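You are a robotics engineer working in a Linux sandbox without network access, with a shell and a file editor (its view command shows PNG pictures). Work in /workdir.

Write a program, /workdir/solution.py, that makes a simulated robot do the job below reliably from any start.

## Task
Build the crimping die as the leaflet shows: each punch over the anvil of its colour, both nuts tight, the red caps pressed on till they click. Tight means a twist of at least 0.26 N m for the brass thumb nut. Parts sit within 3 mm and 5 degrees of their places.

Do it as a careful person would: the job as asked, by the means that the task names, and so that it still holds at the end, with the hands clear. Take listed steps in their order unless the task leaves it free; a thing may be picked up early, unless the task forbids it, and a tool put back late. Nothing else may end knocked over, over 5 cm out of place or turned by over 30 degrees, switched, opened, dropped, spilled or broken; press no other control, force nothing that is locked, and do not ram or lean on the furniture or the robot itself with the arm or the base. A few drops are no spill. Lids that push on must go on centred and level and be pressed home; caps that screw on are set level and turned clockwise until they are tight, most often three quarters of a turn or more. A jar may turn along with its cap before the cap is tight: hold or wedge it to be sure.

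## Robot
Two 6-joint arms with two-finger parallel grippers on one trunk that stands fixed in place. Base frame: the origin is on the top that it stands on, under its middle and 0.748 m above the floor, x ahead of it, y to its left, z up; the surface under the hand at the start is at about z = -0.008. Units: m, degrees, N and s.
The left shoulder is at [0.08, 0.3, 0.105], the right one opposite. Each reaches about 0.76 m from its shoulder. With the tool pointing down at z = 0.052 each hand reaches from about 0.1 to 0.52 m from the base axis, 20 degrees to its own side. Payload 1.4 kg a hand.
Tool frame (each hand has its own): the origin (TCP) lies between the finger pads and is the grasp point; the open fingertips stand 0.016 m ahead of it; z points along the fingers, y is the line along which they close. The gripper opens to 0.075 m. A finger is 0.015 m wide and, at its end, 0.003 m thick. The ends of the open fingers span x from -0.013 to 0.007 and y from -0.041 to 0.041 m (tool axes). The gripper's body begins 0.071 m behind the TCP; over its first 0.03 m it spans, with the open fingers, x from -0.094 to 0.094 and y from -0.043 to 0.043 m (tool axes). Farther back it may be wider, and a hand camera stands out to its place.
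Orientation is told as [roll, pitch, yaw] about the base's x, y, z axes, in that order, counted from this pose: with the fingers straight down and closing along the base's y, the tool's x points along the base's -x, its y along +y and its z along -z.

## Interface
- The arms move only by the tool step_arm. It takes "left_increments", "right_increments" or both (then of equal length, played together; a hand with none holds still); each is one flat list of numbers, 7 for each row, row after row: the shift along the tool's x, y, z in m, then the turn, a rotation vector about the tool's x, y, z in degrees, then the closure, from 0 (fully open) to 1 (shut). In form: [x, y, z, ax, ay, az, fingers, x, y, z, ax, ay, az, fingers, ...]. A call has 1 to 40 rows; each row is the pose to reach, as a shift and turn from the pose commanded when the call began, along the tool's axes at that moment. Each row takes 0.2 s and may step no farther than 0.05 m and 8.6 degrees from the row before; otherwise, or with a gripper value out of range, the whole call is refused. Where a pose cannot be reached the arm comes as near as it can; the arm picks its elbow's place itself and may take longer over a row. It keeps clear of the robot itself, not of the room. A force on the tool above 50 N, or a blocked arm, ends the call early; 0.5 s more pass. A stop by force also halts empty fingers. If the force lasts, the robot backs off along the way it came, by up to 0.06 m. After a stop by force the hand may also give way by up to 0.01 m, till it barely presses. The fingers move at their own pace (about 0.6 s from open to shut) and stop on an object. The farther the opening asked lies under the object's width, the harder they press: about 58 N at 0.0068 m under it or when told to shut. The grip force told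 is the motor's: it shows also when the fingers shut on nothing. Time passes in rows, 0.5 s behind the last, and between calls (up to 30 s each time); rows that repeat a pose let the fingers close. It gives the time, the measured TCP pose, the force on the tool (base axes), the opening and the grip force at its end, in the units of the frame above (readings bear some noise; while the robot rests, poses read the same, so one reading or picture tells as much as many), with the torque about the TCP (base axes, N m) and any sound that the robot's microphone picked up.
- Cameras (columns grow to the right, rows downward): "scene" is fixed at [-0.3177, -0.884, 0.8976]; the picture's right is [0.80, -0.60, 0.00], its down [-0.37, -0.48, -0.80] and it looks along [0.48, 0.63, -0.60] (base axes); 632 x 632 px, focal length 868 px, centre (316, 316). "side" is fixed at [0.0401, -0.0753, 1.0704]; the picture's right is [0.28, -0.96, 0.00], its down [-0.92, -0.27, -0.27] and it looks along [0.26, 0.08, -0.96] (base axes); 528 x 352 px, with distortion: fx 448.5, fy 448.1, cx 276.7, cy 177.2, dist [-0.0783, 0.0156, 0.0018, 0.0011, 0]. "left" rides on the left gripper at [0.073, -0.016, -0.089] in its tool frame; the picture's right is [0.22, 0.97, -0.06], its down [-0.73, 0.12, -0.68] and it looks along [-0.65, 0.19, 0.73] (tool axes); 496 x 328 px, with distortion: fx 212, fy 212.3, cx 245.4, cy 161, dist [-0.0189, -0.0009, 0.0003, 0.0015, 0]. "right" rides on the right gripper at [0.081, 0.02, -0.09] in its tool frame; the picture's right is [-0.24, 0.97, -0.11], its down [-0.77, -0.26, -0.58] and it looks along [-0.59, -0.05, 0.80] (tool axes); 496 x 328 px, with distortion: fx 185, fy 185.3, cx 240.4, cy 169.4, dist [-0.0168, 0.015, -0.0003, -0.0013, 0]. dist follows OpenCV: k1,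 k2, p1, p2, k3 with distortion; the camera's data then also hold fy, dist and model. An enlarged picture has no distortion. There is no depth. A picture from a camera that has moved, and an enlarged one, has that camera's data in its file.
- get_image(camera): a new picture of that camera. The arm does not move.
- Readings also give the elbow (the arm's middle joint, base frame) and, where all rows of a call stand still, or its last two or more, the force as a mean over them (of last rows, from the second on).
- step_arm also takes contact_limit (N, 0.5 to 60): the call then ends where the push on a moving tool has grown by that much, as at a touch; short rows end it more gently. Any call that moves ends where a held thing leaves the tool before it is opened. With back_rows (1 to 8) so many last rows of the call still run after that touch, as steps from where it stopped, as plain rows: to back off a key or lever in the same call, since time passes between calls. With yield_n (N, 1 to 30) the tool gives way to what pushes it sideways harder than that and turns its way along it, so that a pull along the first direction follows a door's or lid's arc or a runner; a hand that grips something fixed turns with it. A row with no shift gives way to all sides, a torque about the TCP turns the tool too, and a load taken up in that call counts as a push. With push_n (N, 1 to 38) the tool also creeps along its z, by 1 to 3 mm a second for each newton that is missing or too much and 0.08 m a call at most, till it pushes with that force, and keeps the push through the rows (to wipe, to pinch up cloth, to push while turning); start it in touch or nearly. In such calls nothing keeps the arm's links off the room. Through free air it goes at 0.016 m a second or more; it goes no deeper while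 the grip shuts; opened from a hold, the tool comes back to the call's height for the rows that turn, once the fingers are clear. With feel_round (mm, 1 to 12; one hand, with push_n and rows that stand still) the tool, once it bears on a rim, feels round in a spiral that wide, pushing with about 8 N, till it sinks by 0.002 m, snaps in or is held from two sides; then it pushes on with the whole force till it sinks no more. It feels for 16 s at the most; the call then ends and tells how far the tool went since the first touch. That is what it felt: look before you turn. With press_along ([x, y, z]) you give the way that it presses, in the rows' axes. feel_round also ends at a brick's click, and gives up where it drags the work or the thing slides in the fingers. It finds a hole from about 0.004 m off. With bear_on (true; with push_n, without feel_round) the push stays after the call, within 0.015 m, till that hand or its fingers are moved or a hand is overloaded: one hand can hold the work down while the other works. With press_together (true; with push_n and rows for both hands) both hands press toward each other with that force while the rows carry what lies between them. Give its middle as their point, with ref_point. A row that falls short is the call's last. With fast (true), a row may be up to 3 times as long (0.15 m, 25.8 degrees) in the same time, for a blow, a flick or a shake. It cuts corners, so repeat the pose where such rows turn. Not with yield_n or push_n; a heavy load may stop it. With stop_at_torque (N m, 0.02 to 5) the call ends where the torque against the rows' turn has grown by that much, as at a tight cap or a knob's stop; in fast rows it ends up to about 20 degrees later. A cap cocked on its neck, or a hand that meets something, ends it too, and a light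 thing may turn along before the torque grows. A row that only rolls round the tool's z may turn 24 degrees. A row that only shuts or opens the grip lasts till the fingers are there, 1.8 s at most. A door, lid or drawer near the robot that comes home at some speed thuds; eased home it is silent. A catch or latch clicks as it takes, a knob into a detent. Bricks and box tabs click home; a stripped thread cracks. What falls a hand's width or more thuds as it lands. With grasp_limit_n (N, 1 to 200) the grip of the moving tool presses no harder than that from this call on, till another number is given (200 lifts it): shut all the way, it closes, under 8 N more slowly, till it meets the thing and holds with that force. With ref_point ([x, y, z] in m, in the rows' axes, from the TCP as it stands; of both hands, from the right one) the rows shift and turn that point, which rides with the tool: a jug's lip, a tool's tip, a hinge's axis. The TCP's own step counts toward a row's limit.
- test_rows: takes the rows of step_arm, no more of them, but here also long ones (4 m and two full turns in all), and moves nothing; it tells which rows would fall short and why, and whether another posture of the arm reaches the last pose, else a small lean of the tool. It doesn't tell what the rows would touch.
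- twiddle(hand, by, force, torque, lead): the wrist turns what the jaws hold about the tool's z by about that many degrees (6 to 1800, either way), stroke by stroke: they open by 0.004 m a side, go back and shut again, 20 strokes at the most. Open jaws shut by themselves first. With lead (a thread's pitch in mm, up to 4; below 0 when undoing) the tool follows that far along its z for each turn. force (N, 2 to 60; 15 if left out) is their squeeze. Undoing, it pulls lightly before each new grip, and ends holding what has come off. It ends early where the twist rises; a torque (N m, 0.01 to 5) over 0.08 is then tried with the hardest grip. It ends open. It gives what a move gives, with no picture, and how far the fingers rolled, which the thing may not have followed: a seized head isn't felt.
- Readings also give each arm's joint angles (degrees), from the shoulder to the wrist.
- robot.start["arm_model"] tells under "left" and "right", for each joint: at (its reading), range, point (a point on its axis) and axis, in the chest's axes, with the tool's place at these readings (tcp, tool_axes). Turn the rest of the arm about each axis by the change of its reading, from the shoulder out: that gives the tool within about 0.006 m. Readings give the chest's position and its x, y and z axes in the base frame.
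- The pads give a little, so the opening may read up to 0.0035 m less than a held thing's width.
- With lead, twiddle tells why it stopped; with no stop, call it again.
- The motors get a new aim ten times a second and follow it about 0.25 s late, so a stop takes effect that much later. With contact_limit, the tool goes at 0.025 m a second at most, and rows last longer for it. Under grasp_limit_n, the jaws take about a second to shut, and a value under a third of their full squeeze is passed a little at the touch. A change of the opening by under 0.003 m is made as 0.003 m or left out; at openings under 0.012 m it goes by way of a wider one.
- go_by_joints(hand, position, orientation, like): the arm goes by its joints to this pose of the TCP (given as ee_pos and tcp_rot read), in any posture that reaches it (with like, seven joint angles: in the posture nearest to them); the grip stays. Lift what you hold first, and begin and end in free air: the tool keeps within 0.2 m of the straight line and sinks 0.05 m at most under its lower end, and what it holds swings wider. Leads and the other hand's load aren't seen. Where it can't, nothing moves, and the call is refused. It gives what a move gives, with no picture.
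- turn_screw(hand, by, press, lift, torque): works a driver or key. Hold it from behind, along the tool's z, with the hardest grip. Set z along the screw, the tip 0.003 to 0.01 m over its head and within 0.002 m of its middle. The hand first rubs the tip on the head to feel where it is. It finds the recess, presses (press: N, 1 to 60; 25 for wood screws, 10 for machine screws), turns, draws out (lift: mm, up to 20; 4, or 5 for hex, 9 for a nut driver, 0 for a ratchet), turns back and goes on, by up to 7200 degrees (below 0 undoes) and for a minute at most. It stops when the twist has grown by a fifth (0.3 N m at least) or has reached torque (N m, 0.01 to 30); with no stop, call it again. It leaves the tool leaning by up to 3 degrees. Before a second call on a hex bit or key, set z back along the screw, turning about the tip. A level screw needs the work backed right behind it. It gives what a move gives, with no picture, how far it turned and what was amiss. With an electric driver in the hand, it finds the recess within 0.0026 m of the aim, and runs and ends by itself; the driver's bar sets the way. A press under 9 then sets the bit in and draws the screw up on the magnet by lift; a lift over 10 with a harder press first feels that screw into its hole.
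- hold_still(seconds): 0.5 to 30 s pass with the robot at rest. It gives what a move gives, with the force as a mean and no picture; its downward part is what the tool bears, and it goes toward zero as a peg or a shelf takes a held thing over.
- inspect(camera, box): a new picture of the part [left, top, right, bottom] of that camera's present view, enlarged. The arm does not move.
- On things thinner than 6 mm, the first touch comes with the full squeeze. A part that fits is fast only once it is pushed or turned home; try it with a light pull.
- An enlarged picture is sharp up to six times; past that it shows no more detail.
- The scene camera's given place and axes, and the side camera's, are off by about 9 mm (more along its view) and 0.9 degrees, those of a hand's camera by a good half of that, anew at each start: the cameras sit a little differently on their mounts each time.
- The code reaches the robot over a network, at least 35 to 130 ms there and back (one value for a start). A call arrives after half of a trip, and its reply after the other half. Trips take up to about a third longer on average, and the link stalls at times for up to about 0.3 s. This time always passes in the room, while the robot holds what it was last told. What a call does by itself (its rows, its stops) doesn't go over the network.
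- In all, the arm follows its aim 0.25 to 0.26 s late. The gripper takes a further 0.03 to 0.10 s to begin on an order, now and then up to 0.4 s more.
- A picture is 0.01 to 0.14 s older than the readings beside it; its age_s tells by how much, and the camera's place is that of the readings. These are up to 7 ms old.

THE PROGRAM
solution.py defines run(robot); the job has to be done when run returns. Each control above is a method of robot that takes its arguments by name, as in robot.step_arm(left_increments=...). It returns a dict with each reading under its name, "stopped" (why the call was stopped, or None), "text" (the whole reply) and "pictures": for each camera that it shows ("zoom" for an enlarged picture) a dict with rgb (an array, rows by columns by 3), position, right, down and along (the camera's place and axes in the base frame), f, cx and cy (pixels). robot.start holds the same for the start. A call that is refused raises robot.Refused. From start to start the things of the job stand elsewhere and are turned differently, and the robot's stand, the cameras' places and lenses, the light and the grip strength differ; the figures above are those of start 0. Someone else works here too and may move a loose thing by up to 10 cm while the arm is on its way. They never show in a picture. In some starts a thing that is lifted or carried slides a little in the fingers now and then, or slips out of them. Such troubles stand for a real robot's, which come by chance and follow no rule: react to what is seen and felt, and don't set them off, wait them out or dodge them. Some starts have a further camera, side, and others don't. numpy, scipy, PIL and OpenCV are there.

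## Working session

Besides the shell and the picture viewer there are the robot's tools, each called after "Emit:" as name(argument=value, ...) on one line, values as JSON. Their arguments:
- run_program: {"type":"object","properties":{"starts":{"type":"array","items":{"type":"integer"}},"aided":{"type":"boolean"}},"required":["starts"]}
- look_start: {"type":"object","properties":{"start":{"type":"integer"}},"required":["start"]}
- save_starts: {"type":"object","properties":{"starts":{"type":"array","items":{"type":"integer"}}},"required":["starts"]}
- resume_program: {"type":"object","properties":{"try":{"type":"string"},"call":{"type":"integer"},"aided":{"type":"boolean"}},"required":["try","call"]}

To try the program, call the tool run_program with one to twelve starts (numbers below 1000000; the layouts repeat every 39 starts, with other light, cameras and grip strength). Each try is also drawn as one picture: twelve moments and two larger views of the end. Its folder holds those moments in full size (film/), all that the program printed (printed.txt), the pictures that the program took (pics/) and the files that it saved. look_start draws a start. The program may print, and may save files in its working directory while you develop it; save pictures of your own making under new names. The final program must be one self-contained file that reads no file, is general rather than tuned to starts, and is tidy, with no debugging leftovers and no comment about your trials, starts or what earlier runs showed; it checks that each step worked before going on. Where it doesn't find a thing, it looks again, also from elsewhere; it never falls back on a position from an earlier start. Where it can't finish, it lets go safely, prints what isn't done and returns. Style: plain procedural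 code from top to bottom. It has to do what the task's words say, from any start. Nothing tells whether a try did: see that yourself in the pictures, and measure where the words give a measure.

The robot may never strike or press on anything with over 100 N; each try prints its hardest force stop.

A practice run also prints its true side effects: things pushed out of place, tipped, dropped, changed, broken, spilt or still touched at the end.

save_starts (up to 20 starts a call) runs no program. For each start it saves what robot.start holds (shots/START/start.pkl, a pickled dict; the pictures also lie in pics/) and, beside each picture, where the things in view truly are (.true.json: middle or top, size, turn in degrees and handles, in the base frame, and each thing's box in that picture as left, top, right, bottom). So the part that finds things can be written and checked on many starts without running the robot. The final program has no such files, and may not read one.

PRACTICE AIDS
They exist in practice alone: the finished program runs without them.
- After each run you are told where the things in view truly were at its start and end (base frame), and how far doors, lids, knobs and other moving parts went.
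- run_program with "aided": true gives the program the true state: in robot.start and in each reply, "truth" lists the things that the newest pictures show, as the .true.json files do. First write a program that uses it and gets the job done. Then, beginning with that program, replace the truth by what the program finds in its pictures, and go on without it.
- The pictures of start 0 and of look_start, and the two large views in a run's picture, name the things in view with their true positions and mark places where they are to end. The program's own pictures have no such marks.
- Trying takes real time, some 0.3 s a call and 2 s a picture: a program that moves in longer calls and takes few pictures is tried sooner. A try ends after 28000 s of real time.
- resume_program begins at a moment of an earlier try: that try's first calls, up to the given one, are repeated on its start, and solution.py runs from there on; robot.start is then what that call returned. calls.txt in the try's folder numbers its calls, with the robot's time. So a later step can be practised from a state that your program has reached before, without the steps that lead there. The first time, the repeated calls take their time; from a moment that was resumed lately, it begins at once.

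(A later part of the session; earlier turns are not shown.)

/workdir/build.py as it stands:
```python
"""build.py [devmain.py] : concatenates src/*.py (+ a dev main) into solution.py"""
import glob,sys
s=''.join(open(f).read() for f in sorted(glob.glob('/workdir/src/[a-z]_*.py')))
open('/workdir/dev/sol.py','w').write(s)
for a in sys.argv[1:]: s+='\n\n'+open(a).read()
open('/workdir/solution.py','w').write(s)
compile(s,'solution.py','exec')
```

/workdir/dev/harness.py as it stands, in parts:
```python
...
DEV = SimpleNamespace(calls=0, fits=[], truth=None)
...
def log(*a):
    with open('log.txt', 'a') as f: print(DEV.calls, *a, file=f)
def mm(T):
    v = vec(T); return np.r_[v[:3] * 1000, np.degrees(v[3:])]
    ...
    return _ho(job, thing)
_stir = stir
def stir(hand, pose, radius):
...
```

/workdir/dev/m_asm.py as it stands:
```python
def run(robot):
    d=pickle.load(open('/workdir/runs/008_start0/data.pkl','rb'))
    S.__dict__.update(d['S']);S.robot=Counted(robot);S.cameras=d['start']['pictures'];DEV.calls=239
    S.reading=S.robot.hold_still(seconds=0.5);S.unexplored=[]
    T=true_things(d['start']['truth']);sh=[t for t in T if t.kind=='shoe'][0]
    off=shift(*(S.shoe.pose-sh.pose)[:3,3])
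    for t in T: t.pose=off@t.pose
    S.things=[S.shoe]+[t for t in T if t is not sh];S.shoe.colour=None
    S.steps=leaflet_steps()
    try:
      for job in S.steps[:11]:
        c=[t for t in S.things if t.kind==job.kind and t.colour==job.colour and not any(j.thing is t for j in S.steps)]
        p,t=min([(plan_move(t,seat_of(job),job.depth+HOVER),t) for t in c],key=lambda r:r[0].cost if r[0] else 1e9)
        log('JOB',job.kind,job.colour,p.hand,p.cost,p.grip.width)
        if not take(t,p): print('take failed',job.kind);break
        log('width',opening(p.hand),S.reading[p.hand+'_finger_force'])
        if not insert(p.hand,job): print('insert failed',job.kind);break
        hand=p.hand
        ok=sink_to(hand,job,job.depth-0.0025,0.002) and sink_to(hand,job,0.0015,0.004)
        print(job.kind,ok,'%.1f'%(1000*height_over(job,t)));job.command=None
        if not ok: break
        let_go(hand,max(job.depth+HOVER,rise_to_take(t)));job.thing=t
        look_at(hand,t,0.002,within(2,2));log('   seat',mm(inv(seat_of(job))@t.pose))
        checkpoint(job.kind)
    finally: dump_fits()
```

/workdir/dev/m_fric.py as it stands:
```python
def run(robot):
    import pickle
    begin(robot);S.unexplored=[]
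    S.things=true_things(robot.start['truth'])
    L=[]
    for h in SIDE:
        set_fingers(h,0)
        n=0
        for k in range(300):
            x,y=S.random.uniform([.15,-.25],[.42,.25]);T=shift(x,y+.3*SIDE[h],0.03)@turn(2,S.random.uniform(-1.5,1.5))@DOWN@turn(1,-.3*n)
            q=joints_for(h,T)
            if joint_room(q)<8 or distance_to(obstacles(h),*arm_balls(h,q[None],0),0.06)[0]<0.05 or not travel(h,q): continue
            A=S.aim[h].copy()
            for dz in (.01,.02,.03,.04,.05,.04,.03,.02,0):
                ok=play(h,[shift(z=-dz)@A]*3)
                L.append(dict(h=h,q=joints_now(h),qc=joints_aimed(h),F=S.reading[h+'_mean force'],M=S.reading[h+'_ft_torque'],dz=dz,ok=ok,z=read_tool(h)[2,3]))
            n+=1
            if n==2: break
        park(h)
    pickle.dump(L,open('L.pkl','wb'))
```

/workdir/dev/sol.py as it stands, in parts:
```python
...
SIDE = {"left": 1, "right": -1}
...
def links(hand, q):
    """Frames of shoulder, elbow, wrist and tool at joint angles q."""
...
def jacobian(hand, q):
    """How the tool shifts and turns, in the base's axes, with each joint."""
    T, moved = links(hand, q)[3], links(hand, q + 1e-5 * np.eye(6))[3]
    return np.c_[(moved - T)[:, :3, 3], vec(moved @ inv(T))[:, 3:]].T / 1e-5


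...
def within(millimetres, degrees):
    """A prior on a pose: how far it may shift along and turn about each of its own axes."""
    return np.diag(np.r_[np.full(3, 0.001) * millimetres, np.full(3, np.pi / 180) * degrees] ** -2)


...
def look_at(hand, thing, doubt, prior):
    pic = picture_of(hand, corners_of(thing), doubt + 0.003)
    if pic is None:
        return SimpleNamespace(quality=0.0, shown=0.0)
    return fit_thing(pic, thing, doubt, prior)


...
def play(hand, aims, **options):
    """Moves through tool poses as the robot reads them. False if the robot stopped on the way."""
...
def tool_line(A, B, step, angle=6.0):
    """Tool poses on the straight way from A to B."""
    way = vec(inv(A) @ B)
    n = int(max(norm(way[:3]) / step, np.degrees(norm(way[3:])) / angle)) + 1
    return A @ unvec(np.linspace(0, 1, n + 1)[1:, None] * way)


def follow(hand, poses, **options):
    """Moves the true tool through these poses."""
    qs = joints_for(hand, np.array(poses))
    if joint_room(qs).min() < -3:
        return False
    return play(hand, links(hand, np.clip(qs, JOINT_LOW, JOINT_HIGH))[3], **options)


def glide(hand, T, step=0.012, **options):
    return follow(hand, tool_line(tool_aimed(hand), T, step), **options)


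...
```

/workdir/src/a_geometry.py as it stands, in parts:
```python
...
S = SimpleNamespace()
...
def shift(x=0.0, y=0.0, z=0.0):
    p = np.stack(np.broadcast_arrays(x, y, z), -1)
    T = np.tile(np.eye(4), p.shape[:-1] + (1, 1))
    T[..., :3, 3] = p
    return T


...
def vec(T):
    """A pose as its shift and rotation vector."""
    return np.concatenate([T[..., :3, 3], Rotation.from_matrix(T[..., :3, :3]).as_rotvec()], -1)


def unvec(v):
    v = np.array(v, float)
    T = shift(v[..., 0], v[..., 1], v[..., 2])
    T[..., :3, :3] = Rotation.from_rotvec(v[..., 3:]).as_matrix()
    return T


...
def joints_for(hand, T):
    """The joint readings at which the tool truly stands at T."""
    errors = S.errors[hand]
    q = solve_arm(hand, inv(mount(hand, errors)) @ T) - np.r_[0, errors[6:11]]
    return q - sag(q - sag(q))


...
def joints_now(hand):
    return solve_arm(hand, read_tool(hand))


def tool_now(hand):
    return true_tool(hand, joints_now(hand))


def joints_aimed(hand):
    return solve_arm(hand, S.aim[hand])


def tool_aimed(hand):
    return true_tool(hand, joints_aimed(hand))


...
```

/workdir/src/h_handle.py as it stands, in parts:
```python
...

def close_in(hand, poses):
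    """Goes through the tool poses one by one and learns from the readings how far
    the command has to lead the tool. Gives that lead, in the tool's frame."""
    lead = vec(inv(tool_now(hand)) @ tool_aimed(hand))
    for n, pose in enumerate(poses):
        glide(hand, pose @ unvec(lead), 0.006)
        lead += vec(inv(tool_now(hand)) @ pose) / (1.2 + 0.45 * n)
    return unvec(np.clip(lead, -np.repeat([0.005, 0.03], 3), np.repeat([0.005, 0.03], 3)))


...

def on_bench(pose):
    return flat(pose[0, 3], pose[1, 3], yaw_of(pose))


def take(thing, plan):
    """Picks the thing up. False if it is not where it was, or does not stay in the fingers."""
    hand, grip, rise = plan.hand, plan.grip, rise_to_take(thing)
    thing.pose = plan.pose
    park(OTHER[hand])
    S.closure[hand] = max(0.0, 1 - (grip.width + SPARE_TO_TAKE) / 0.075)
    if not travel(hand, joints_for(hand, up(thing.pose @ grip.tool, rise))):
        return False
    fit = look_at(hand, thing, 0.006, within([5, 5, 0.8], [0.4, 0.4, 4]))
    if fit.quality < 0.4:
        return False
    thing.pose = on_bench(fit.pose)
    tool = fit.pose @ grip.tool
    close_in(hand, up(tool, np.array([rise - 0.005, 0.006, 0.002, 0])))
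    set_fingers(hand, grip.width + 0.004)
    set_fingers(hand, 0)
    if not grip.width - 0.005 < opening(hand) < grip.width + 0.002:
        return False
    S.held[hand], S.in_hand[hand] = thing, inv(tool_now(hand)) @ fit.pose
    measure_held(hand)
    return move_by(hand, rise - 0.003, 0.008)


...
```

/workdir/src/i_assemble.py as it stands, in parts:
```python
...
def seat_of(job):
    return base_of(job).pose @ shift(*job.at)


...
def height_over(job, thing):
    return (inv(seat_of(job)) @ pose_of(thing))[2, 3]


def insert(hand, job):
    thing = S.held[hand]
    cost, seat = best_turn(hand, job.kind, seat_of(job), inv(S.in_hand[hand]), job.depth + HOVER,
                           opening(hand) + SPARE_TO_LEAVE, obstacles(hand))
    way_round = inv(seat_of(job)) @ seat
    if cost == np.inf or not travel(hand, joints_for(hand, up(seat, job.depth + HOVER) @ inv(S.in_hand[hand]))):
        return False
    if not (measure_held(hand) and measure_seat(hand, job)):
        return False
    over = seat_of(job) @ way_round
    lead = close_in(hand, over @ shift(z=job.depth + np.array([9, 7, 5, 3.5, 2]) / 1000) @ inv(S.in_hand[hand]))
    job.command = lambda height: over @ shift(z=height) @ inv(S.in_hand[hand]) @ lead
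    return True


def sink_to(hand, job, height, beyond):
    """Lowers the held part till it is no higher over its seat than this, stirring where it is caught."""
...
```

Emit:
run_program(starts=[0,42], aided=true)

```text
start 0: the program ran to its end; ended at 14 s after 8 calls; force stops 0; side effects: none; picture: runs/016_start0/film.png
truly, at the start (base frame, m): die shoe middle [0.282, -0.013, 0.043], turned -95.0 degrees; black anvil middle [0.314, 0.403, 0.008], turned -134.0 degrees; black punch middle [0.437, -0.226, 0.013], turned 137.0 degrees; gold anvil middle [0.374, 0.22, 0.008], turned -53.0 degrees; gold punch middle [0.535, -0.215, 0.013], turned -7.0 degrees; white terminal guide middle [0.308, 0.192, 0.001], turned -68.0 degrees; stop collar middle [0.141, 0.14, 0.001], turned 162.0 degrees; green die spring middle [0.238, 0.181, 0.009], turned 164.0 degrees; stop collar middle [0.177, 0.069, 0.001], turned -36.0 degrees; green die spring middle [0.27, 0.114, 0.009], turned 8.0 degrees; blue punch plate middle [0.383, -0.074, 0.013], turned 84.0 degrees; clamp bridge middle [0.371, -0.415, 0.006], turned -62.0 degrees; brass thumb nut middle [0.321, 0.114, 0.001], turned -58.0 degrees; red pillar cap middle [0.144, -0.069, -0.001], turned 71.0 degrees; brass thumb nut middle [0.242, -0.207, 0.001], turned -78.0 degrees; red pillar cap middle [0.259, -0.137, -0.001], turned 137.0 degrees
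truly, at the end (base frame, m): die shoe middle [0.282, -0.013, 0.043], turned -95.0 degrees; black anvil middle [0.314, 0.403, 0.008], turned -134.0 degrees; black punch middle [0.437, -0.226, 0.013], turned 137.0 degrees; gold anvil middle [0.374, 0.22, 0.008], turned -53.0 degrees; gold punch middle [0.535, -0.215, 0.013], turned -7.0 degrees; white terminal guide middle [0.308, 0.192, 0.001], turned -68.0 degrees; stop collar middle [0.141, 0.14, 0.001], turned 162.0 degrees; green die spring middle [0.238, 0.181, 0.009], turned 164.0 degrees; stop collar middle [0.177, 0.069, 0.001], turned -36.0 degrees; green die spring middle [0.27, 0.114, 0.009], turned 8.0 degrees; blue punch plate middle [0.383, -0.074, 0.013], turned 84.0 degrees; clamp bridge middle [0.371, -0.415, 0.006], turned -62.0 degrees; brass thumb nut middle [0.321, 0.114, 0.001], turned -58.0 degrees; red pillar cap middle [0.144, -0.069, -0.001], turned 71.0 degrees; brass thumb nut middle [0.242, -0.207, 0.001], turned -78.0 degrees; red pillar cap middle [0.259, -0.137, -0.001], turned 137.0 degrees

start 42: the program ran to its end; ended at 13 s after 8 calls; force stops 0; side effects: none; picture: runs/016_start42/film.png
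truly, at the start (base frame, m): die shoe middle [0.224, -0.073, 0.045], turned -148.0 degrees; black anvil middle [0.317, 0.291, 0.013], turned 56.0 degrees; black punch middle [0.405, 0.014, 0.017], turned -73.0 degrees; gold anvil middle [0.353, 0.074, 0.013], turned 50.0 degrees; gold punch middle [0.273, -0.271, 0.017], turned -174.0 degrees; white terminal guide middle [0.258, 0.423, 0.006], turned -139.0 degrees; stop collar middle [0.302, 0.192, 0.006], turned 169.0 degrees; green die spring middle [0.308, 0.062, 0.014], turned -85.0 degrees; stop collar middle [0.371, 0.297, 0.006], turned 172.0 degrees; green die spring middle [0.475, 0.408, 0.014], turned -33.0 degrees; blue punch plate middle [0.463, 0.09, 0.018], turned 89.0 degrees; clamp bridge middle [0.432, -0.396, 0.011], turned 119.0 degrees; brass thumb nut middle [0.24, 0.076, 0.006], turned -109.0 degrees; red pillar cap middle [0.524, -0.288, 0.005], turned -72.0 degrees; brass thumb nut middle [0.168, 0.113, 0.006], turned -14.0 degrees; red pillar cap middle [0.151, -0.248, 0.005], turned 141.0 degrees
truly, at the end (base frame, m): die shoe middle [0.224, -0.073, 0.045], turned -148.0 degrees; black anvil middle [0.317, 0.291, 0.013], turned 56.0 degrees; black punch middle [0.405, 0.014, 0.017], turned -73.0 degrees; gold anvil middle [0.353, 0.074, 0.013], turned 50.0 degrees; gold punch middle [0.273, -0.271, 0.017], turned -174.0 degrees; white terminal guide middle [0.258, 0.423, 0.006], turned -139.0 degrees; stop collar middle [0.302, 0.192, 0.006], turned 169.0 degrees; green die spring middle [0.308, 0.062, 0.014], turned -85.0 degrees; stop collar middle [0.371, 0.297, 0.006], turned 172.0 degrees; green die spring middle [0.475, 0.408, 0.014], turned -33.0 degrees; blue punch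 plate middle [0.463, 0.09, 0.018], turned 89.0 degrees; clamp bridge middle [0.432, -0.396, 0.011], turned 119.0 degrees; brass thumb nut middle [0.24, 0.076, 0.006], turned -109.0 degrees; red pillar cap middle [0.524, -0.288, 0.005], turned -72.0 degrees; brass thumb nut middle [0.168, 0.113, 0.006], turned -14.0 degrees; red pillar cap middle [0.151, -0.248, 0.005], turned 141.0 degrees
```

```bash
cd /workdir/dev && python3 -c "
from sol import *
import pickle,glob
np.set_printoptions(suppress=True,precision=2,linewidth=150)
for f in sorted(glob.glob('../runs/016*/L.pkl')):
  L=pickle.load(open(f,'rb'))
  for h in SIDE:
    tau=np.array([jacobian(h,l['q']).T@np.r_[l['F'],l['M']] for l in L if l['h']==h]);dq=np.array([l['q']-l['qc'] for l in L if l['h']==h])
    print(h,'K',(tau*dq).sum(0)/(dq*dq).sum(0),'rms tau',tau.std(0),'corr',np.array([np.corrcoef(tau[:,i],dq[:,i])[0,1] for i in range(6)]))
for l in L[:18]: print(l['dz'],l['ok'],'%.1f'%(1000*l['z']),l['F'],l['M'],np.degrees(l['q']-l['qc']))
"
```

```text
<string>:9: RuntimeWarning: invalid value encountered in scalar divide
numpy/_core/_methods.py:222: RuntimeWarning: Degrees of freedom <= 0 for slice
  ret = _var(a, axis=axis, dtype=dtype, out=out, ddof=ddof,
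numpy/_core/_methods.py:180: RuntimeWarning: invalid value encountered in divide
  arrmean = um.true_divide(arrmean, div, out=arrmean,
numpy/_core/_methods.py:214: RuntimeWarning: invalid value encountered in scalar divide
  ret = ret.dtype.type(ret / rcount)
Traceback (most recent call last):
  File "<string>", line 9, in <module>
    print(h,'K',(tau*dq).sum(0)/(dq*dq).sum(0),'rms tau',tau.std(0),'corr',np.array([np.corrcoef(tau[:,i],dq[:,i])[0,1] for i in range(6)]))
                                                                                                 ~~~^^^^^
IndexError: too many indices for array: array is 1-dimensional, but 2 were indexed
```

```bash
cd /workdir && sed -i 's/distance_to(obstacles(h),\*arm_balls(h,q\[None\],0),0.06)\[0\]<0.05/distance_to(obstacles(h)[9:],*arm_balls(h,q[None],0),0.06)[0]<0.05/' dev/m_fric.py && python3 build.py dev/harness.py dev/m_fric.py
```

```text
(no output)
```

Emit:
run_program(starts=[0,42], aided=true)

```text
start 0: the program ran to its end; ended at 66 s after 48 calls; force stops 0; side effects: none; picture: runs/017_start0/film.png
truly, at the start (base frame, m): die shoe middle [0.282, -0.013, 0.043], turned -95.0 degrees; black anvil middle [0.314, 0.403, 0.008], turned -134.0 degrees; black punch middle [0.437, -0.226, 0.013], turned 137.0 degrees; gold anvil middle [0.374, 0.22, 0.008], turned -53.0 degrees; gold punch middle [0.535, -0.215, 0.013], turned -7.0 degrees; white terminal guide middle [0.308, 0.192, 0.001], turned -68.0 degrees; stop collar middle [0.141, 0.14, 0.001], turned 162.0 degrees; green die spring middle [0.238, 0.181, 0.009], turned 164.0 degrees; stop collar middle [0.177, 0.069, 0.001], turned -36.0 degrees; green die spring middle [0.27, 0.114, 0.009], turned 8.0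 degrees; blue punch plate middle [0.383, -0.074, 0.013], turned 84.0 degrees; clamp bridge middle [0.371, -0.415, 0.006], turned -62.0 degrees; brass thumb nut middle [0.321, 0.114, 0.001], turned -58.0 degrees; red pillar cap middle [0.144, -0.069, -0.001], turned 71.0 degrees; brass thumb nut middle [0.242, -0.207, 0.001], turned -78.0 degrees; red pillar cap middle [0.259, -0.137, -0.001], turned 137.0 degrees
truly, at the end (base frame, m): die shoe middle [0.282, -0.013, 0.043], turned -95.0 degrees; black anvil middle [0.314, 0.403, 0.008], turned -134.0 degrees; black punch middle [0.437, -0.226, 0.013], turned 137.0 degrees; gold anvil middle [0.374, 0.22, 0.008], turned -53.0 degrees; gold punch middle [0.535, -0.215, 0.013], turned -7.0 degrees; white terminal guide middle [0.308, 0.192, 0.001], turned -68.0 degrees; stop collar middle [0.141, 0.14, 0.001], turned 162.0 degrees; green die spring middle [0.238, 0.181, 0.009], turned 164.0 degrees; stop collar middle [0.177, 0.069, 0.001], turned -36.0 degrees; green die spring middle [0.27, 0.114, 0.009], turned 8.0 degrees; blue punch plate middle [0.383, -0.074, 0.013], turned 84.0 degrees; clamp bridge middle [0.371, -0.415, 0.006], turned -62.0 degrees; brass thumb nut middle [0.321, 0.114, 0.001], turned -58.0 degrees; red pillar cap middle [0.144, -0.069, -0.001], turned 71.0 degrees; brass thumb nut middle [0.242, -0.207, 0.001], turned -78.0 degrees; red pillar cap middle [0.259, -0.137, -0.001], turned 137.0 degrees

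start 42: the program ran to its end; ended at 74 s after 49 calls; force stops 0; side effects: none; picture: runs/017_start42/film.png
truly, at the start (base frame, m): die shoe middle [0.224, -0.073, 0.045], turned -148.0 degrees; black anvil middle [0.317, 0.291, 0.013], turned 56.0 degrees; black punch middle [0.405, 0.014, 0.017], turned -73.0 degrees; gold anvil middle [0.353, 0.074, 0.013], turned 50.0 degrees; gold punch middle [0.273, -0.271, 0.017], turned -174.0 degrees; white terminal guide middle [0.258, 0.423, 0.006], turned -139.0 degrees; stop collar middle [0.302, 0.192, 0.006], turned 169.0 degrees; green die spring middle [0.308, 0.062, 0.014], turned -85.0 degrees; stop collar middle [0.371, 0.297, 0.006], turned 172.0 degrees; green die spring middle [0.475, 0.408, 0.014], turned -33.0 degrees; blue punch plate middle [0.463, 0.09, 0.018], turned 89.0 degrees; clamp bridge middle [0.432, -0.396, 0.011], turned 119.0 degrees; brass thumb nut middle [0.24, 0.076, 0.006], turned -109.0 degrees; red pillar cap middle [0.524, -0.288, 0.005], turned -72.0 degrees; brass thumb nut middle [0.168, 0.113, 0.006], turned -14.0 degrees; red pillar cap middle [0.151, -0.248, 0.005], turned 141.0 degrees
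truly, at the end (base frame, m): die shoe middle [0.224, -0.073, 0.045], turned -148.0 degrees; black anvil middle [0.317, 0.291, 0.013], turned 56.0 degrees; black punch middle [0.405, 0.014, 0.017], turned -73.0 degrees; gold anvil middle [0.353, 0.074, 0.013], turned 50.0 degrees; gold punch middle [0.273, -0.271, 0.017], turned -174.0 degrees; white terminal guide middle [0.298, 0.496, 0.006], turned -134.0 degrees; stop collar middle [0.302, 0.192, 0.006], turned 169.0 degrees; green die spring middle [0.308, 0.062, 0.014], turned -85.0 degrees; stop collar middle [0.371, 0.297, 0.006], turned 172.0 degrees; green die spring middle [0.475, 0.408, 0.014], turned -33.0 degrees; blue punch plate middle [0.463, 0.09, 0.018], turned 89.0 degrees; clamp bridge middle [0.432, -0.396, 0.011], turned 119.0 degrees; brass thumb nut middle [0.24, 0.076, 0.006], turned -109.0 degrees; red pillar cap middle [0.524, -0.288, 0.005], turned -72.0 degrees; brass thumb nut middle [0.168, 0.113, 0.006], turned -14.0 degrees; red pillar cap middle [0.151, -0.248, 0.005], turned 141.0 degrees
```

```bash
cd /workdir/dev && python3 -c "
from sol import *
import pickle,glob
np.set_printoptions(suppress=True,precision=2,linewidth=150)
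for f in sorted(glob.glob('../runs/017*/L.pkl')):
  L=pickle.load(open(f,'rb'))
  for h in SIDE:
    tau=np.array([jacobian(h,l['q']).T@np.r_[l['F'],l['M']] for l in L if l['h']==h]);dq=np.array([l['q']-l['qc'] for l in L if l['h']==h])
    if len(tau): print(h,'K',(tau*dq).sum(0)/(dq*dq).sum(0),'rms tau',tau.std(0),'corr',np.array([np.corrcoef(tau[:,i],dq[:,i])[0,1] for i in range(6)]))
for l in L[:18]: print(l['dz'],l['ok'],'%.1f'%(1000*l['z']),l['F'],l['M'],np.degrees(l['q']-l['qc']))
" 2>&1 | tail -24
```

```text
left K [30.02 74.3  73.66 10.41 -0.2   8.97] rms tau [0.19 1.95 1.92 0.55 0.11 0.09] corr [-0.18  0.96  0.98  0.83  0.19  0.63]
right K [45.89 72.1  85.68  9.9   1.74  8.83] rms tau [0.28 2.06 1.91 0.58 0.15 0.08] corr [ 0.8   0.95  0.95  0.8  -0.19  0.7 ]
left K [20.63 84.17 78.43  8.1  11.61 10.63] rms tau [0.14 2.32 2.34 0.55 0.1  0.08] corr [0.48 0.98 1.   0.9  0.59 0.83]
right K [57.17 70.22 81.16 10.34  8.23 11.07] rms tau [0.28 2.12 2.06 0.72 0.14 0.16] corr [0.83 0.95 0.97 0.85 0.32 0.93]
0.01 True 16.7 [0.28, -0.01, 1.46] [-0.02, 0.03, -0.02] [-0.26 -0.13 -0.17  0.24  0.1  -0.08]
0.02 True 15.5 [0.45, 0.13, 11.08] [0.1, -0.02, 0.0] [-0.22 -1.1  -1.55  2.49  0.12 -0.13]
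0.03 True 15.0 [0.26, -0.08, 20.54] [-0.07, -0.05, 0.05] [-0.09 -2.37 -2.86  5.05  0.02 -0.25]
0.04 True 12.4 [-1.39, 0.81, 29.18] [0.01, -0.07, 0.01] [-0.1  -3.29 -3.85  7.67  0.   -0.35]
0.05 True 11.1 [-1.96, -0.14, 39.15] [0.04, -0.04, 0.01] [-0.19 -4.6  -4.94 10.26 -0.03 -0.36]
0.04 True 12.4 [-0.97, 0.93, 26.93] [-0.06, 0.04, -0.05] [-0.27 -3.28 -3.85  7.67  0.   -0.18]
0.03 True 14.7 [-0.17, 1.16, 19.61] [-0.03, 0.07, -0.03] [-0.28 -2.38 -2.77  4.97  0.02 -0.27]
0.02 True 15.3 [0.22, 1.07, 9.64] [-0.04, 0.03, -0.02] [-0.09 -1.13 -1.47  2.41 -0.08 -0.36]
0 True 24.8 [-0.04, -0.16, -1.91] [-0.02, -0.02, -0.06] [-0.18  0.19  0.15  0.29 -0.02 -0.07]
0.01 True 17.6 [-0.66, -0.36, 2.62] [-0.01, -0.05, 0.0] [ 0.24  0.08 -0.42  0.46  0.27 -0.14]
0.02 True 17.2 [-1.6, 0.11, 12.49] [-0.02, -0.02, -0.03] [ 0.24 -0.99 -1.96  3.05  0.29 -0.04]
0.03 True 16.4 [-3.28, -1.93, 22.93] [-0.18, 0.11, -0.03] [ 0.23 -2.48 -3.07  5.31  0.33  0.24]
0.04 True 14.1 [-4.81, -3.7, 31.13] [-0.13, 0.05, -0.07] [ 0.36 -3.58 -4.22  7.88  0.3   0.33]
0.05 True 12.0 [-6.23, -5.3, 41.5] [-0.29, 0.14, -0.09] [ 0.33 -5.13 -5.06 10.51  0.37  0.59]
0.04 True 13.9 [-3.49, -3.72, 30.55] [-0.2, 0.16, -0.08] [ 0.29 -3.79 -3.97  7.6   0.41  0.54]
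0.03 True 16.3 [-4.26, -3.63, 22.11] [-0.08, 0.06, -0.04] [ 0.19 -2.85 -2.7   4.96  0.41  0.64]
0.02 True 17.1 [-2.72, -2.86, 10.67] [-0.09, 0.1, 0.02] [ 0.19 -1.78 -1.22  2.25  0.41  0.67]
0 True 23.7 [-0.15, 0.25, -2.12] [0.03, 0.06, 0.03] [ 0.06 -0.12  0.65  0.12  0.47  0.3 ]
```

```bash
cd /workdir/dev && python3 -c "
from sol import *
import pickle,glob
np.set_printoptions(suppress=True,precision=1,linewidth=170)
for f in sorted(glob.glob('../runs/017*/L.pkl')):
  for l in pickle.load(open(f,'rb')):
    if l['dz']==.05:
      h=l['h'];A=links(h,l['qc'])[3];B=links(h,l['q'])[3]
      print(h[0],(A[:2,3]*1000).round(),np.degrees(l['qc']).round(),np.array(l['F']),jacobian(h,l['q']).T@np.r_[l['F'],l['M']],np.degrees(l['q']-l['qc']),(B-A)[:3,3]*1000)
" 2>&1 | sed 's/  */ /g'; cat ../runs/017_start42/calls.txt | head -30 | tr '\n' ';'
```

```text
l [155. 458.] [ 61. 1. 140. 38. -0. 10.] [-2.8 0.1 31.9] [ 0.5 -5.1 -5.1 1.7 -0. -0.1] [ 0. -3.8 -4. 8.7 -0.2 -0.2] [-1. -2.2 29. ]
l [199. 484.] [ 54. -4. 143. 28. -13. -46.] [-7.1 -4.4 32.1] [ 0.6 -5.9 -5.1 1.1 0.1 0.1] [ 0.3 -4.4 -3.8 8.1 0. 0.8] [-1.6 -0.4 28.4]
r [ 233. -340.] [-25. -6. 146. 39. -0. -56.] [-6.2 -2.5 35.9] [-0.7 -4.9 -5.4 2. 0.3 0.2] [-0.8 -4.4 -3.9 9. 0.7 1.3] [-3.6 0.6 28.7]
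r [ 348. -287.] [ 3. 8. 131. 26. -10. -35.] [-5.8 0.3 28.1] [ 0.1 -6.7 -4.8 0.8 0.1 0.1] [-0. -4.8 -3. 6.6 0.2 0.5] [ 0.4 0.1 31.5]
l [155. 458.] [ 61. 1. 140. 38. -0. 10.] [-2. -0.1 39.1] [ 0.3 -6.3 -6.7 1.9 -0. -0.1] [-0.2 -4.6 -4.9 10.3 -0. -0.4] [-0.5 -1.8 35.5]
l [199. 484.] [ 54. -4. 143. 28. -13. -46.] [-6.2 -5.3 41.5] [ 0.3 -7.6 -7.2 1.4 0.1 0.2] [ 0.3 -5.1 -5.1 10.5 0.4 0.6] [-2.9 -0.5 35.8]
r [ 233. -340.] [-25. -6. 146. 39. -0. -56.] [-7.8 -3.3 41.8] [-1. -5.6 -6.2 2.5 0.3 0.2] [-0.7 -5.1 -4.9 10.7 0.8 1.1] [-3.1 1.2 34.9]
r [ 318. -358.] [-14. 9. 130. 44. 17. 100.] [-3.4 -0.5 31.3] [-0.3 -7. -5.6 1.1 -0. -0.2] [-0.1 -4.9 -3.6 8.1 -0.1 -1. ] [-2.3 -0.4 34.6]
1 0.8 s go_by_joints;2 2.6 s step_arm;3 3.4 s go_by_joints;4 5.2 s step_arm;5 6.6 s step_arm;6 9.7 s step_arm;7 10.9 s step_arm;8 12.1 s step_arm;9 13.3 s step_arm;10 14.5 s step_arm;11 15.7 s step_arm;12 16.9 s step_arm;13 18.1 s step_arm;14 19.3 s step_arm;15 20.5 s step_arm;16 23.4 s step_arm;17 24.6 s step_arm;18 25.8 s step_arm;19 27.0 s step_arm;20 28.2 s step_arm;21 29.4 s step_arm;22 30.6 s step_arm;23 31.8 s step_arm;24 33.0 s step_arm;25 34.2 s step_arm;26 36.4 s step_arm;27 38.0 s step_arm;28 41.2 s step_arm;29 42.4 s step_arm;30 43.6 s step_arm;
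```

View /workdir/runs/017_start42/film.png

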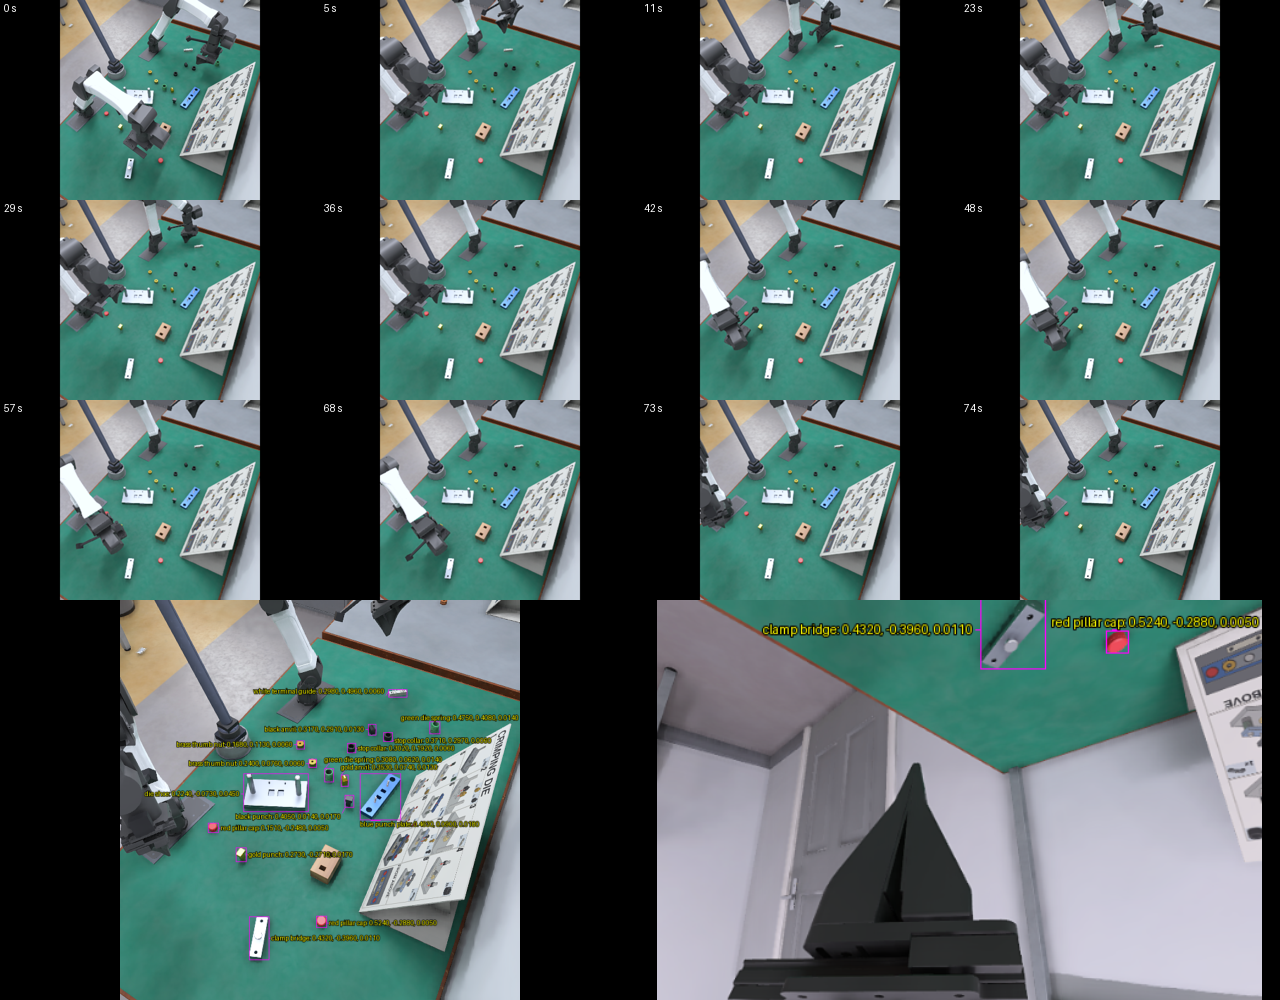

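```bash
cd /workdir
python3 - <<'E'
p='src/h_handle.py';s=open(p).read()
a=s.index("def close_in(");b=s.index("def on_bench")
s=s[:a]+'''def lead_now(hand):
    """How far the command stands off the tool, in the tool's frame."""
    return vec(inv(tool_now(hand)) @ tool_aimed(hand))


def close_in(hand, poses):
    """Goes through the tool poses one by one, correcting the command by the readings."""
    lead = 0.6 * lead_now(hand)
    for pose in poses:
        glide(hand, pose @ unvec(lead), 0.006)
        lead += 0.5 * vec(inv(tool_now(hand)) @ pose)


def through(hand, poses, step=0.004):
    stops = [tool_aimed(hand), *poses]
    return follow(hand, np.vstack([tool_line(a, b, step) for a, b in zip(stops, stops[1:])]))


'''+s[b:]
s=s.replace("[rise - 0.005, 0.006, 0.002, 0]","[rise - 0.007, 0.005, 0]")
open(p,'w').write(s)
p='src/i_assemble.py';s=open(p).read()
a=s.index("    over = seat_of(job) @ way_round")
s=s[:a]+'''    return enter(hand, seat_of(job) @ way_round @ shift(z=job.depth), 0.0025)


def enter(hand, mouth, depth):
    """Dabs the held part down on the mouth of its seat, aiming anew each time, till it sinks in by depth."""
    hold = S.in_hand[hand]
    lead = vec(inv(tool_now(hand) @ hold) @ tool_aimed(hand) @ hold)
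    for n in range(18):
        trial = n < 2
        aside = 0.0004 * np.sqrt(max(n - 4, 0)) * np.array([np.cos(2.4 * n), np.sin(2.4 * n)])
        aims = mouth @ shift(*aside, np.array([0.011, 0.004] if trial else [0.007, -depth - 0.002]))
        through(hand, aims @ unvec(lead) @ inv(hold))
        miss = vec(inv(tool_now(hand) @ hold) @ aims[1])
        if not trial and miss[2] > -0.002:
            return True
        lead += miss * (0.75 - 0.25 * n if trial else np.array([0.5, 0.5, 0, 0, 0, 0.5]))
    return False


def push(hand, force, torque=(0, 0, 0), rows=3, tool=None):
    """Bears on what the hand touches with this force and torque, by leading each joint as its stiffness asks."""
    q = joints_now(hand) if tool is None else joints_for(hand, tool)
    q = q + jacobian(hand, q).T @ np.r_[force, torque] / STIFFNESS
    return play(hand, links(hand, np.linspace(joints_aimed(hand), q, rows + 1)[1:])[3])


def slide_home(hand, job):
    """Lowers the entered part onto its seat."""
    thing, down, stuck = S.held[hand], -seat_of(job)[:3, 2], 0
    while stuck < 3:
        before = height_over(job, thing)
        if before < 0.0015:
            return True
        glide(hand, shift(*down * (min(before + 0.002, 0.02) if not stuck else 0.003)) @ tool_aimed(hand), 0.004)
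        stuck = stuck + 1 if height_over(job, thing) > before - 0.001 else 0
        if stuck and norm(lead_now(hand)[:3]) > 0.012:
            break
    return False
'''
open(p,'w').write(s)
p='src/a_geometry.py';s=open(p).read()
s=s.replace("SAG = ","STIFFNESS = np.array([80, 80, 80, 10, 10, 10.0])\nSAG = ",1);open(p,'w').write(s)
p='dev/m_asm.py';s=open(p).read()
s=s.replace("ok=sink_to(hand,job,job.depth-0.0025,0.002) and sink_to(hand,job,0.0015,0.004)","ok=slide_home(hand,job)")
s=s.replace("look_at(hand,t,0.002,within(2,2));log('   seat',mm(inv(seat_of(job))@t.pose))","f=look_at(hand,t,0.002,within(2,2));f.quality and log('   seat',mm(inv(seat_of(job))@f.pose)[:3])")
open(p,'w').write(s)
p='dev/harness.py';s=open(p).read()
s=s[:s.index("_stir = stir")]+'''_through = through
def through(hand, poses, step=0.004):
    r = _through(hand, poses, step)
    if S.held[hand] and getattr(DEV, 'job', None): height_over(DEV.job, S.held[hand])
    return r
_insert = insert
def insert(hand, job):
    DEV.job = job; return _insert(hand, job)
'''
open(p,'w').write(s)
E
python3 build.py dev/harness.py dev/m_asm.py
```

```text
(no output)
```

Emit:
resume_program(try="008_start0", call=239)

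```text
start 0: the program ran to its end; ended at 348 s after 145 calls; force stops 0; side effects: none; picture: runs/018_start0/film.png
truly, at the start (base frame, m): die shoe middle [0.282, -0.013, 0.043], turned -95.0 degrees; black anvil middle [0.314, 0.403, 0.008], turned -134.0 degrees; black punch middle [0.437, -0.226, 0.013], turned 137.0 degrees; gold anvil middle [0.374, 0.22, 0.008], turned -53.0 degrees; gold punch middle [0.535, -0.215, 0.013], turned -7.0 degrees; white terminal guide middle [0.308, 0.192, 0.001], turned -68.0 degrees; stop collar middle [0.141, 0.14, 0.001], turned 162.0 degrees; green die spring middle [0.238, 0.181, 0.009], turned 164.0 degrees; stop collar middle [0.177, 0.069, 0.001], turned -36.0 degrees; green die spring middle [0.27, 0.114, 0.009], turned 8.0 degrees; blue punch plate middle [0.383, -0.074, 0.013], turned 84.0 degrees; clamp bridge middle [0.371, -0.415, 0.006], turned -62.0 degrees; brass thumb nut middle [0.321, 0.114, 0.001], turned -58.0 degrees; red pillar cap middle [0.144, -0.069, -0.001], turned 71.0 degrees; brass thumb nut middle [0.242, -0.207, 0.001], turned -78.0 degrees; red pillar cap middle [0.259, -0.137, -0.001], turned 137.0 degrees
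truly, at the end (base frame, m): die shoe middle [0.282, -0.013, 0.043], turned -95.0 degrees; black anvil middle [0.283, 0.001, 0.02], turned -95.0 degrees; black punch middle [0.437, -0.226, 0.013], turned 137.0 degrees; gold anvil middle [0.282, -0.027, 0.02], turned -96.0 degrees; gold punch middle [0.535, -0.215, 0.013], turned -7.0 degrees; white terminal guide middle [0.248, -0.01, 0.022], turned -95.0 degrees; stop collar middle [0.289, 0.057, 0.022], turned 86.0 degrees; green die spring middle [0.289, 0.056, 0.048], turned 142.0 degrees; stop collar middle [0.276, -0.083, 0.022], turned 6.0 degrees; green die spring middle [0.27, 0.114, 0.009], turned 8.0 degrees; blue punch plate middle [0.383, -0.074, 0.013], turned 84.0 degrees; clamp bridge middle [0.371, -0.415, 0.006], turned -62.0 degrees; brass thumb nut middle [0.321, 0.114, 0.001], turned -58.0 degrees; red pillar cap middle [0.144, -0.069, -0.001], turned 71.0 degrees; brass thumb nut middle [0.242, -0.207, 0.001], turned -78.0 degrees; red pillar cap middle [0.259, -0.137, -0.001], turned 137.0 degrees
anvil True -0.9
anvil True -0.5
guide True -1.2
collar True -1.0
collar True -0.3
spring True 0.1
take failed spring
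```

```bash
cd /workdir && cat runs/018_start0/log.txt | cut -c1-150 | sed 's/  */ /g' | grep -v width | tail -150
```

```text
240 JOB anvil black left 1.4473988828472357 0.016377401747939464
242 fit#0 anvil q 0.65 shown 1.00 [-1.63 2.49 0.28 -0.4 0.44 -0.58]
248 fit#1 anvil held q 0.61 shown 0.73 [-0.32 0.62 -1.08 -0.32 -1.4 -0.57]
251 fit#2 anvil held q 0.58 shown 0.72 [ 0.13 0.46 0.74 1.84 -0.71 -0.5 ]
252 fit#3 shoe q 0.90 shown 0.87 [ 0.32 0.08 1.24 0.24 -0.08 -0.16]
253 fit#4 shoe q 0.65 shown 0.05 [ 0.17 -0.03 -0.07 -0.01 0. -0. ]
254 at [ 0.04 1.07 15.82] lag 1.4 [-0.9, 0.1, -0.9]
255 at [ 0.02 1.23 11.79] lag 0.1 [-0.4, -0.1, -0.5]
256 at [-0.38 0.79 3.97] lag 0.6 [1.8, -1.9, 0.2]
257 at [-0.14 0.63 -0.95] lag 1.7 [-0.2, -1.1, 1.6]
260 fit#5 anvil q 0.53 shown 0.72 [-0.6 -0.93 0.36 -0.41 -1.04 0.66]
260 seat [-0.74 -0.3 -0.59]
260 CHECKPOINT anvil
260 JOB anvil gold left 2.363686392510216 0.02251892740341676
262 fit#6 anvil q 0.91 shown 1.00 [ 2.32 0.61 0.39 0.15 -0.69 -0.46]
268 fit#7 anvil held q 0.74 shown 0.69 [ 0.09 -0.35 0.58 -0.24 -0.66 0.01]
271 fit#8 anvil held q 0.79 shown 0.62 [ 1.39 0.6 -0.79 0.86 -0.64 0.73]
272 fit#9 shoe q 0.96 shown 0.64 [-0.3 0.58 1.21 0.14 -0.14 0.11]
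273 fit#10 shoe q 0.68 shown 0.12 [ 0.22 -0.04 0.14 -0.01 -0.02 0.01]
274 at [ 0.68 -0.31 11.7 ] lag 0.7 [0.1, -0.3, 0.7]
275 at [-0.49 1.37 12.3 ] lag 0.9 [1.4, 0.4, -0.3]
276 at [-0.47 0.73 7.09] lag 4.3 [0.2, -1.9, 2.7]
277 at [-0.63 0.77 6.98] lag 4.2 [0.4, -2.3, 2.7]
278 at [0.04 0.52 6.99] lag 4.2 [-0.4, -0.7, 2.9]
279 at [0.76 0.87 6.89] lag 4.1 [0.9, -3.2, 3.0]
280 at [-0.67 0.16 7.08] lag 4.3 [0.7, -1.4, 3.4]
281 at [-0.46 -0.58 6.76] lag 4.0 [-0.6, 0.4, 1.9]
282 at [1.39 0.75 3.49] lag 0.7 [-3.1, 3.4, -0.6]
283 at [ 1.96 0.11 -0.49] lag 2.2 [0.8, -1.9, 2.2]
286 fit#11 anvil q 0.79 shown 0.75 [-1.81 -0.03 0.5 0.17 -0.47 -0.91]
286 seat [0.15 0.08 0. ]
286 CHECKPOINT anvil
286 JOB guide None left 2.9808546605686246 0.01433022652944703
288 fit#12 guide q 0.84 shown 1.00 [ 1.75 0.4 -0.16 0.16 -0.42 -0.75]
294 fit#13 guide held q 0.80 shown 0.68 [ 0.18 0.09 0.22 -0.12 -0.49 -0.36]
297 fit#14 guide held q 0.72 shown 0.68 [-0.43 -0.02 0.21 0.24 0.31 -0.09]
298 fit#15 shoe q 0.93 shown 0.36 [ 0.44 -0.28 2.19 0.15 -0.26 -0.06]
299 fit#16 shoe q 0.95 shown 0.13 [ 0.02 0.1 -0.11 -0.01 0.01 0.06]
300 at [ 0.85 0.83 16.07] lag 1.0 [0.1, 0.3, 0.9]
301 at [ 0.25 -0.44 13.28] lag 0.4 [0.4, -0.8, 0.7]
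302 at [1.11 0.22 7.51] lag 3.1 [-0.1, -1.0, 2.2]
303 at [ 0.52 -0.27 7.3 ] lag 2.9 [-0.8, 0.0, 0.9]
304 at [-0.01 -1.13 5.71] lag 1.3 [0.4, -1.4, 0.5]
305 at [-0.08 0.02 -1.16] lag 2.2 [0.1, 0.1, 2.0]
308 fit#17 guide q 0.77 shown 0.80 [ 0.16 -0.42 -0.12 -0.23 -0.21 -0.13]
308 seat [ 0.08 -0.4 -1.28]
308 CHECKPOINT guide
308 JOB collar None left 2.5098480187452172 0.026613277840401624
310 fit#18 collar q 0.88 shown 1.00 [-2. 1.45 0.12 0.29 -0.48 -1.22]
316 fit#19 collar held q 0.85 shown 0.78 [ 0.62 0.5 -0.64 0.13 -0.2 -0.34]
319 fit#20 collar held q 0.91 shown 0.78 [-0.06 0.02 0.13 0.08 -0.01 -0.46]
320 fit#21 shoe q 0.96 shown 0.50 [-1.23 0.99 0.36 0.12 -0.03 -0.01]
321 fit#22 shoe q 0.97 shown 0.10 [-0.23 0.09 0.25 0.03 0.06 -0.02]
322 at [-0.44 0.58 85. ] lag -0.9 [-0.2, -0.1, 0.3]
323 at [-0.47 0.62 86.93] lag 0.1 [0.4, -0.7, 0.6]
324 at [ 0.27 -0.19 80.2 ] lag 2.2 [-3.5, 4.0, -0.7]
325 at [-0.53 0.19 80.2 ] lag 2.2 [-0.4, -2.6, 2.7]
326 at [-0.21 0.02 80. ] lag 2.0 [0.8, -2.6, 1.7]
327 at [ 0.25 0.37 79.79] lag 1.8 [-0.2, -1.3, 1.6]
328 at [ 0.46 -0.42 59.22] lag 1.2 [1.1, -3.5, 0.4]
329 at [ 0.36 -0.4 37.93] lag -0.1 [-0.7, -0.6, 0.7]
330 at [ 0.87 -0.87 18.54] lag 0.5 [0.3, -0.1, 0.0]
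331 at [ 0.38 -1.25 -0.99] lag 1.0 [0.8, 0.5, 1.0]
334 fit#23 collar q 0.83 shown 0.49 [-1.12 -0.31 0.22 -1.04 3.21 0.15]
334 seat [-0.64 -0.68 -0.78]
334 CHECKPOINT collar
334 JOB collar None right 2.403378609055451 0.026613277840401624
338 fit#24 collar q 0.86 shown 1.00 [ 0.6 0.18 -0.29 -0.29 -0.33 3.3 ]
344 fit#25 collar held q 0.84 shown 0.77 [ 0.39 -1.07 -0.04 -0.06 -0.26 0.02]
347 fit#26 collar held q 0.84 shown 0.77 [ 0.06 -0.01 0.03 0.02 -0.14 0.42]
348 fit#27 shoe q 0.86 shown 0.42 [ 2.16 -0.65 0.35 0.05 -0.01 -0.06]
349 fit#28 shoe q 0.97 shown 0.10 [ 0.11 0.14 -0.03 0.11 -0.04 0. ]
350 at [-0.25 0.58 86.83] lag -2.3 [0.6, 2.1, 1.4]
351 at [-0.57 -0.6 87.99] lag -0.7 [0.7, 2.0, -0.2]
352 at [-0.4 -0.7 79.56] lag 0.2 [1.5, 2.0, 0.7]
353 at [-1.18 -1.23 60.19] lag 0.8 [-1.1, -1.0, -1.1]
354 at [-1.27 -1.1 39.49] lag 0.1 [-0.3, -1.2, -0.3]
355 at [-1.35 -1.25 20.01] lag 0.6 [0.4, 1.2, 0.5]
356 at [-1.6 -1.38 -0.25] lag 0.4 [-0.8, 0.1, 0.7]
359 fit#29 collar q 0.71 shown 0.49 [-1.11 -0.06 -1.12 -0.74 1.34 -0.09]
359 seat [-0.67 -0.77 -1.37]
359 CHECKPOINT collar
359 JOB spring None left 0.5980884077857156 0.027636865449647843
362 fit#30 spring q 0.83 shown 1.00 [ 0.96 0.65 1.14 -0.14 -0.26 1.12]
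368 fit#31 spring held q 0.71 shown 0.76 [-0.24 0.19 -0.08 0.03 -0.56 0.29]
371 fit#32 spring held q 0.78 shown 0.76 [ 0.15 0.1 -0.35 0.09 0.34 0.05]
372 fit#33 shoe q 0.87 shown 0.64 [-0.89 -1.24 0.56 0.08 -0.04 -0.12]
373 fit#34 shoe q 0.95 shown 0.10 [-0.15 -0.09 0.22 -0.02 0.05 0.05]
374 at [-0.71 0.57 67.29] lag -2.1 [1.1, -0.5, 1.0]
375 at [-0.4 -0.54 67.08] lag -2.7 [1.7, -1.7, 0.6]
376 at [ 0.36 -0.34 60.38] lag -1.3 [1.1, -1.3, 0.2]
377 at [-0.11 0.77 41.09] lag -0.6 [0.2, 0.1, 0.3]
378 at [-0.4 0.09 22.02] lag 0.3 [0.2, -0.9, 0.3]
379 at [-0.19 0.15 1.58] lag -0.1 [2.4, -2.8, 1.0]
380 at [0. 0.18 0.07] lag 2.0 [0.5, -0.4, 3.0]
383 fit#35 spring q 0.83 shown 0.77 [ 0.1 -0.69 0.55 -0.27 0.04 0.64]
383 seat [ 0.55 -0.24 0.63]
383 CHECKPOINT spring
383 JOB spring None right 0.5814815587471253 0.027636865449647843
384 failed travel
```

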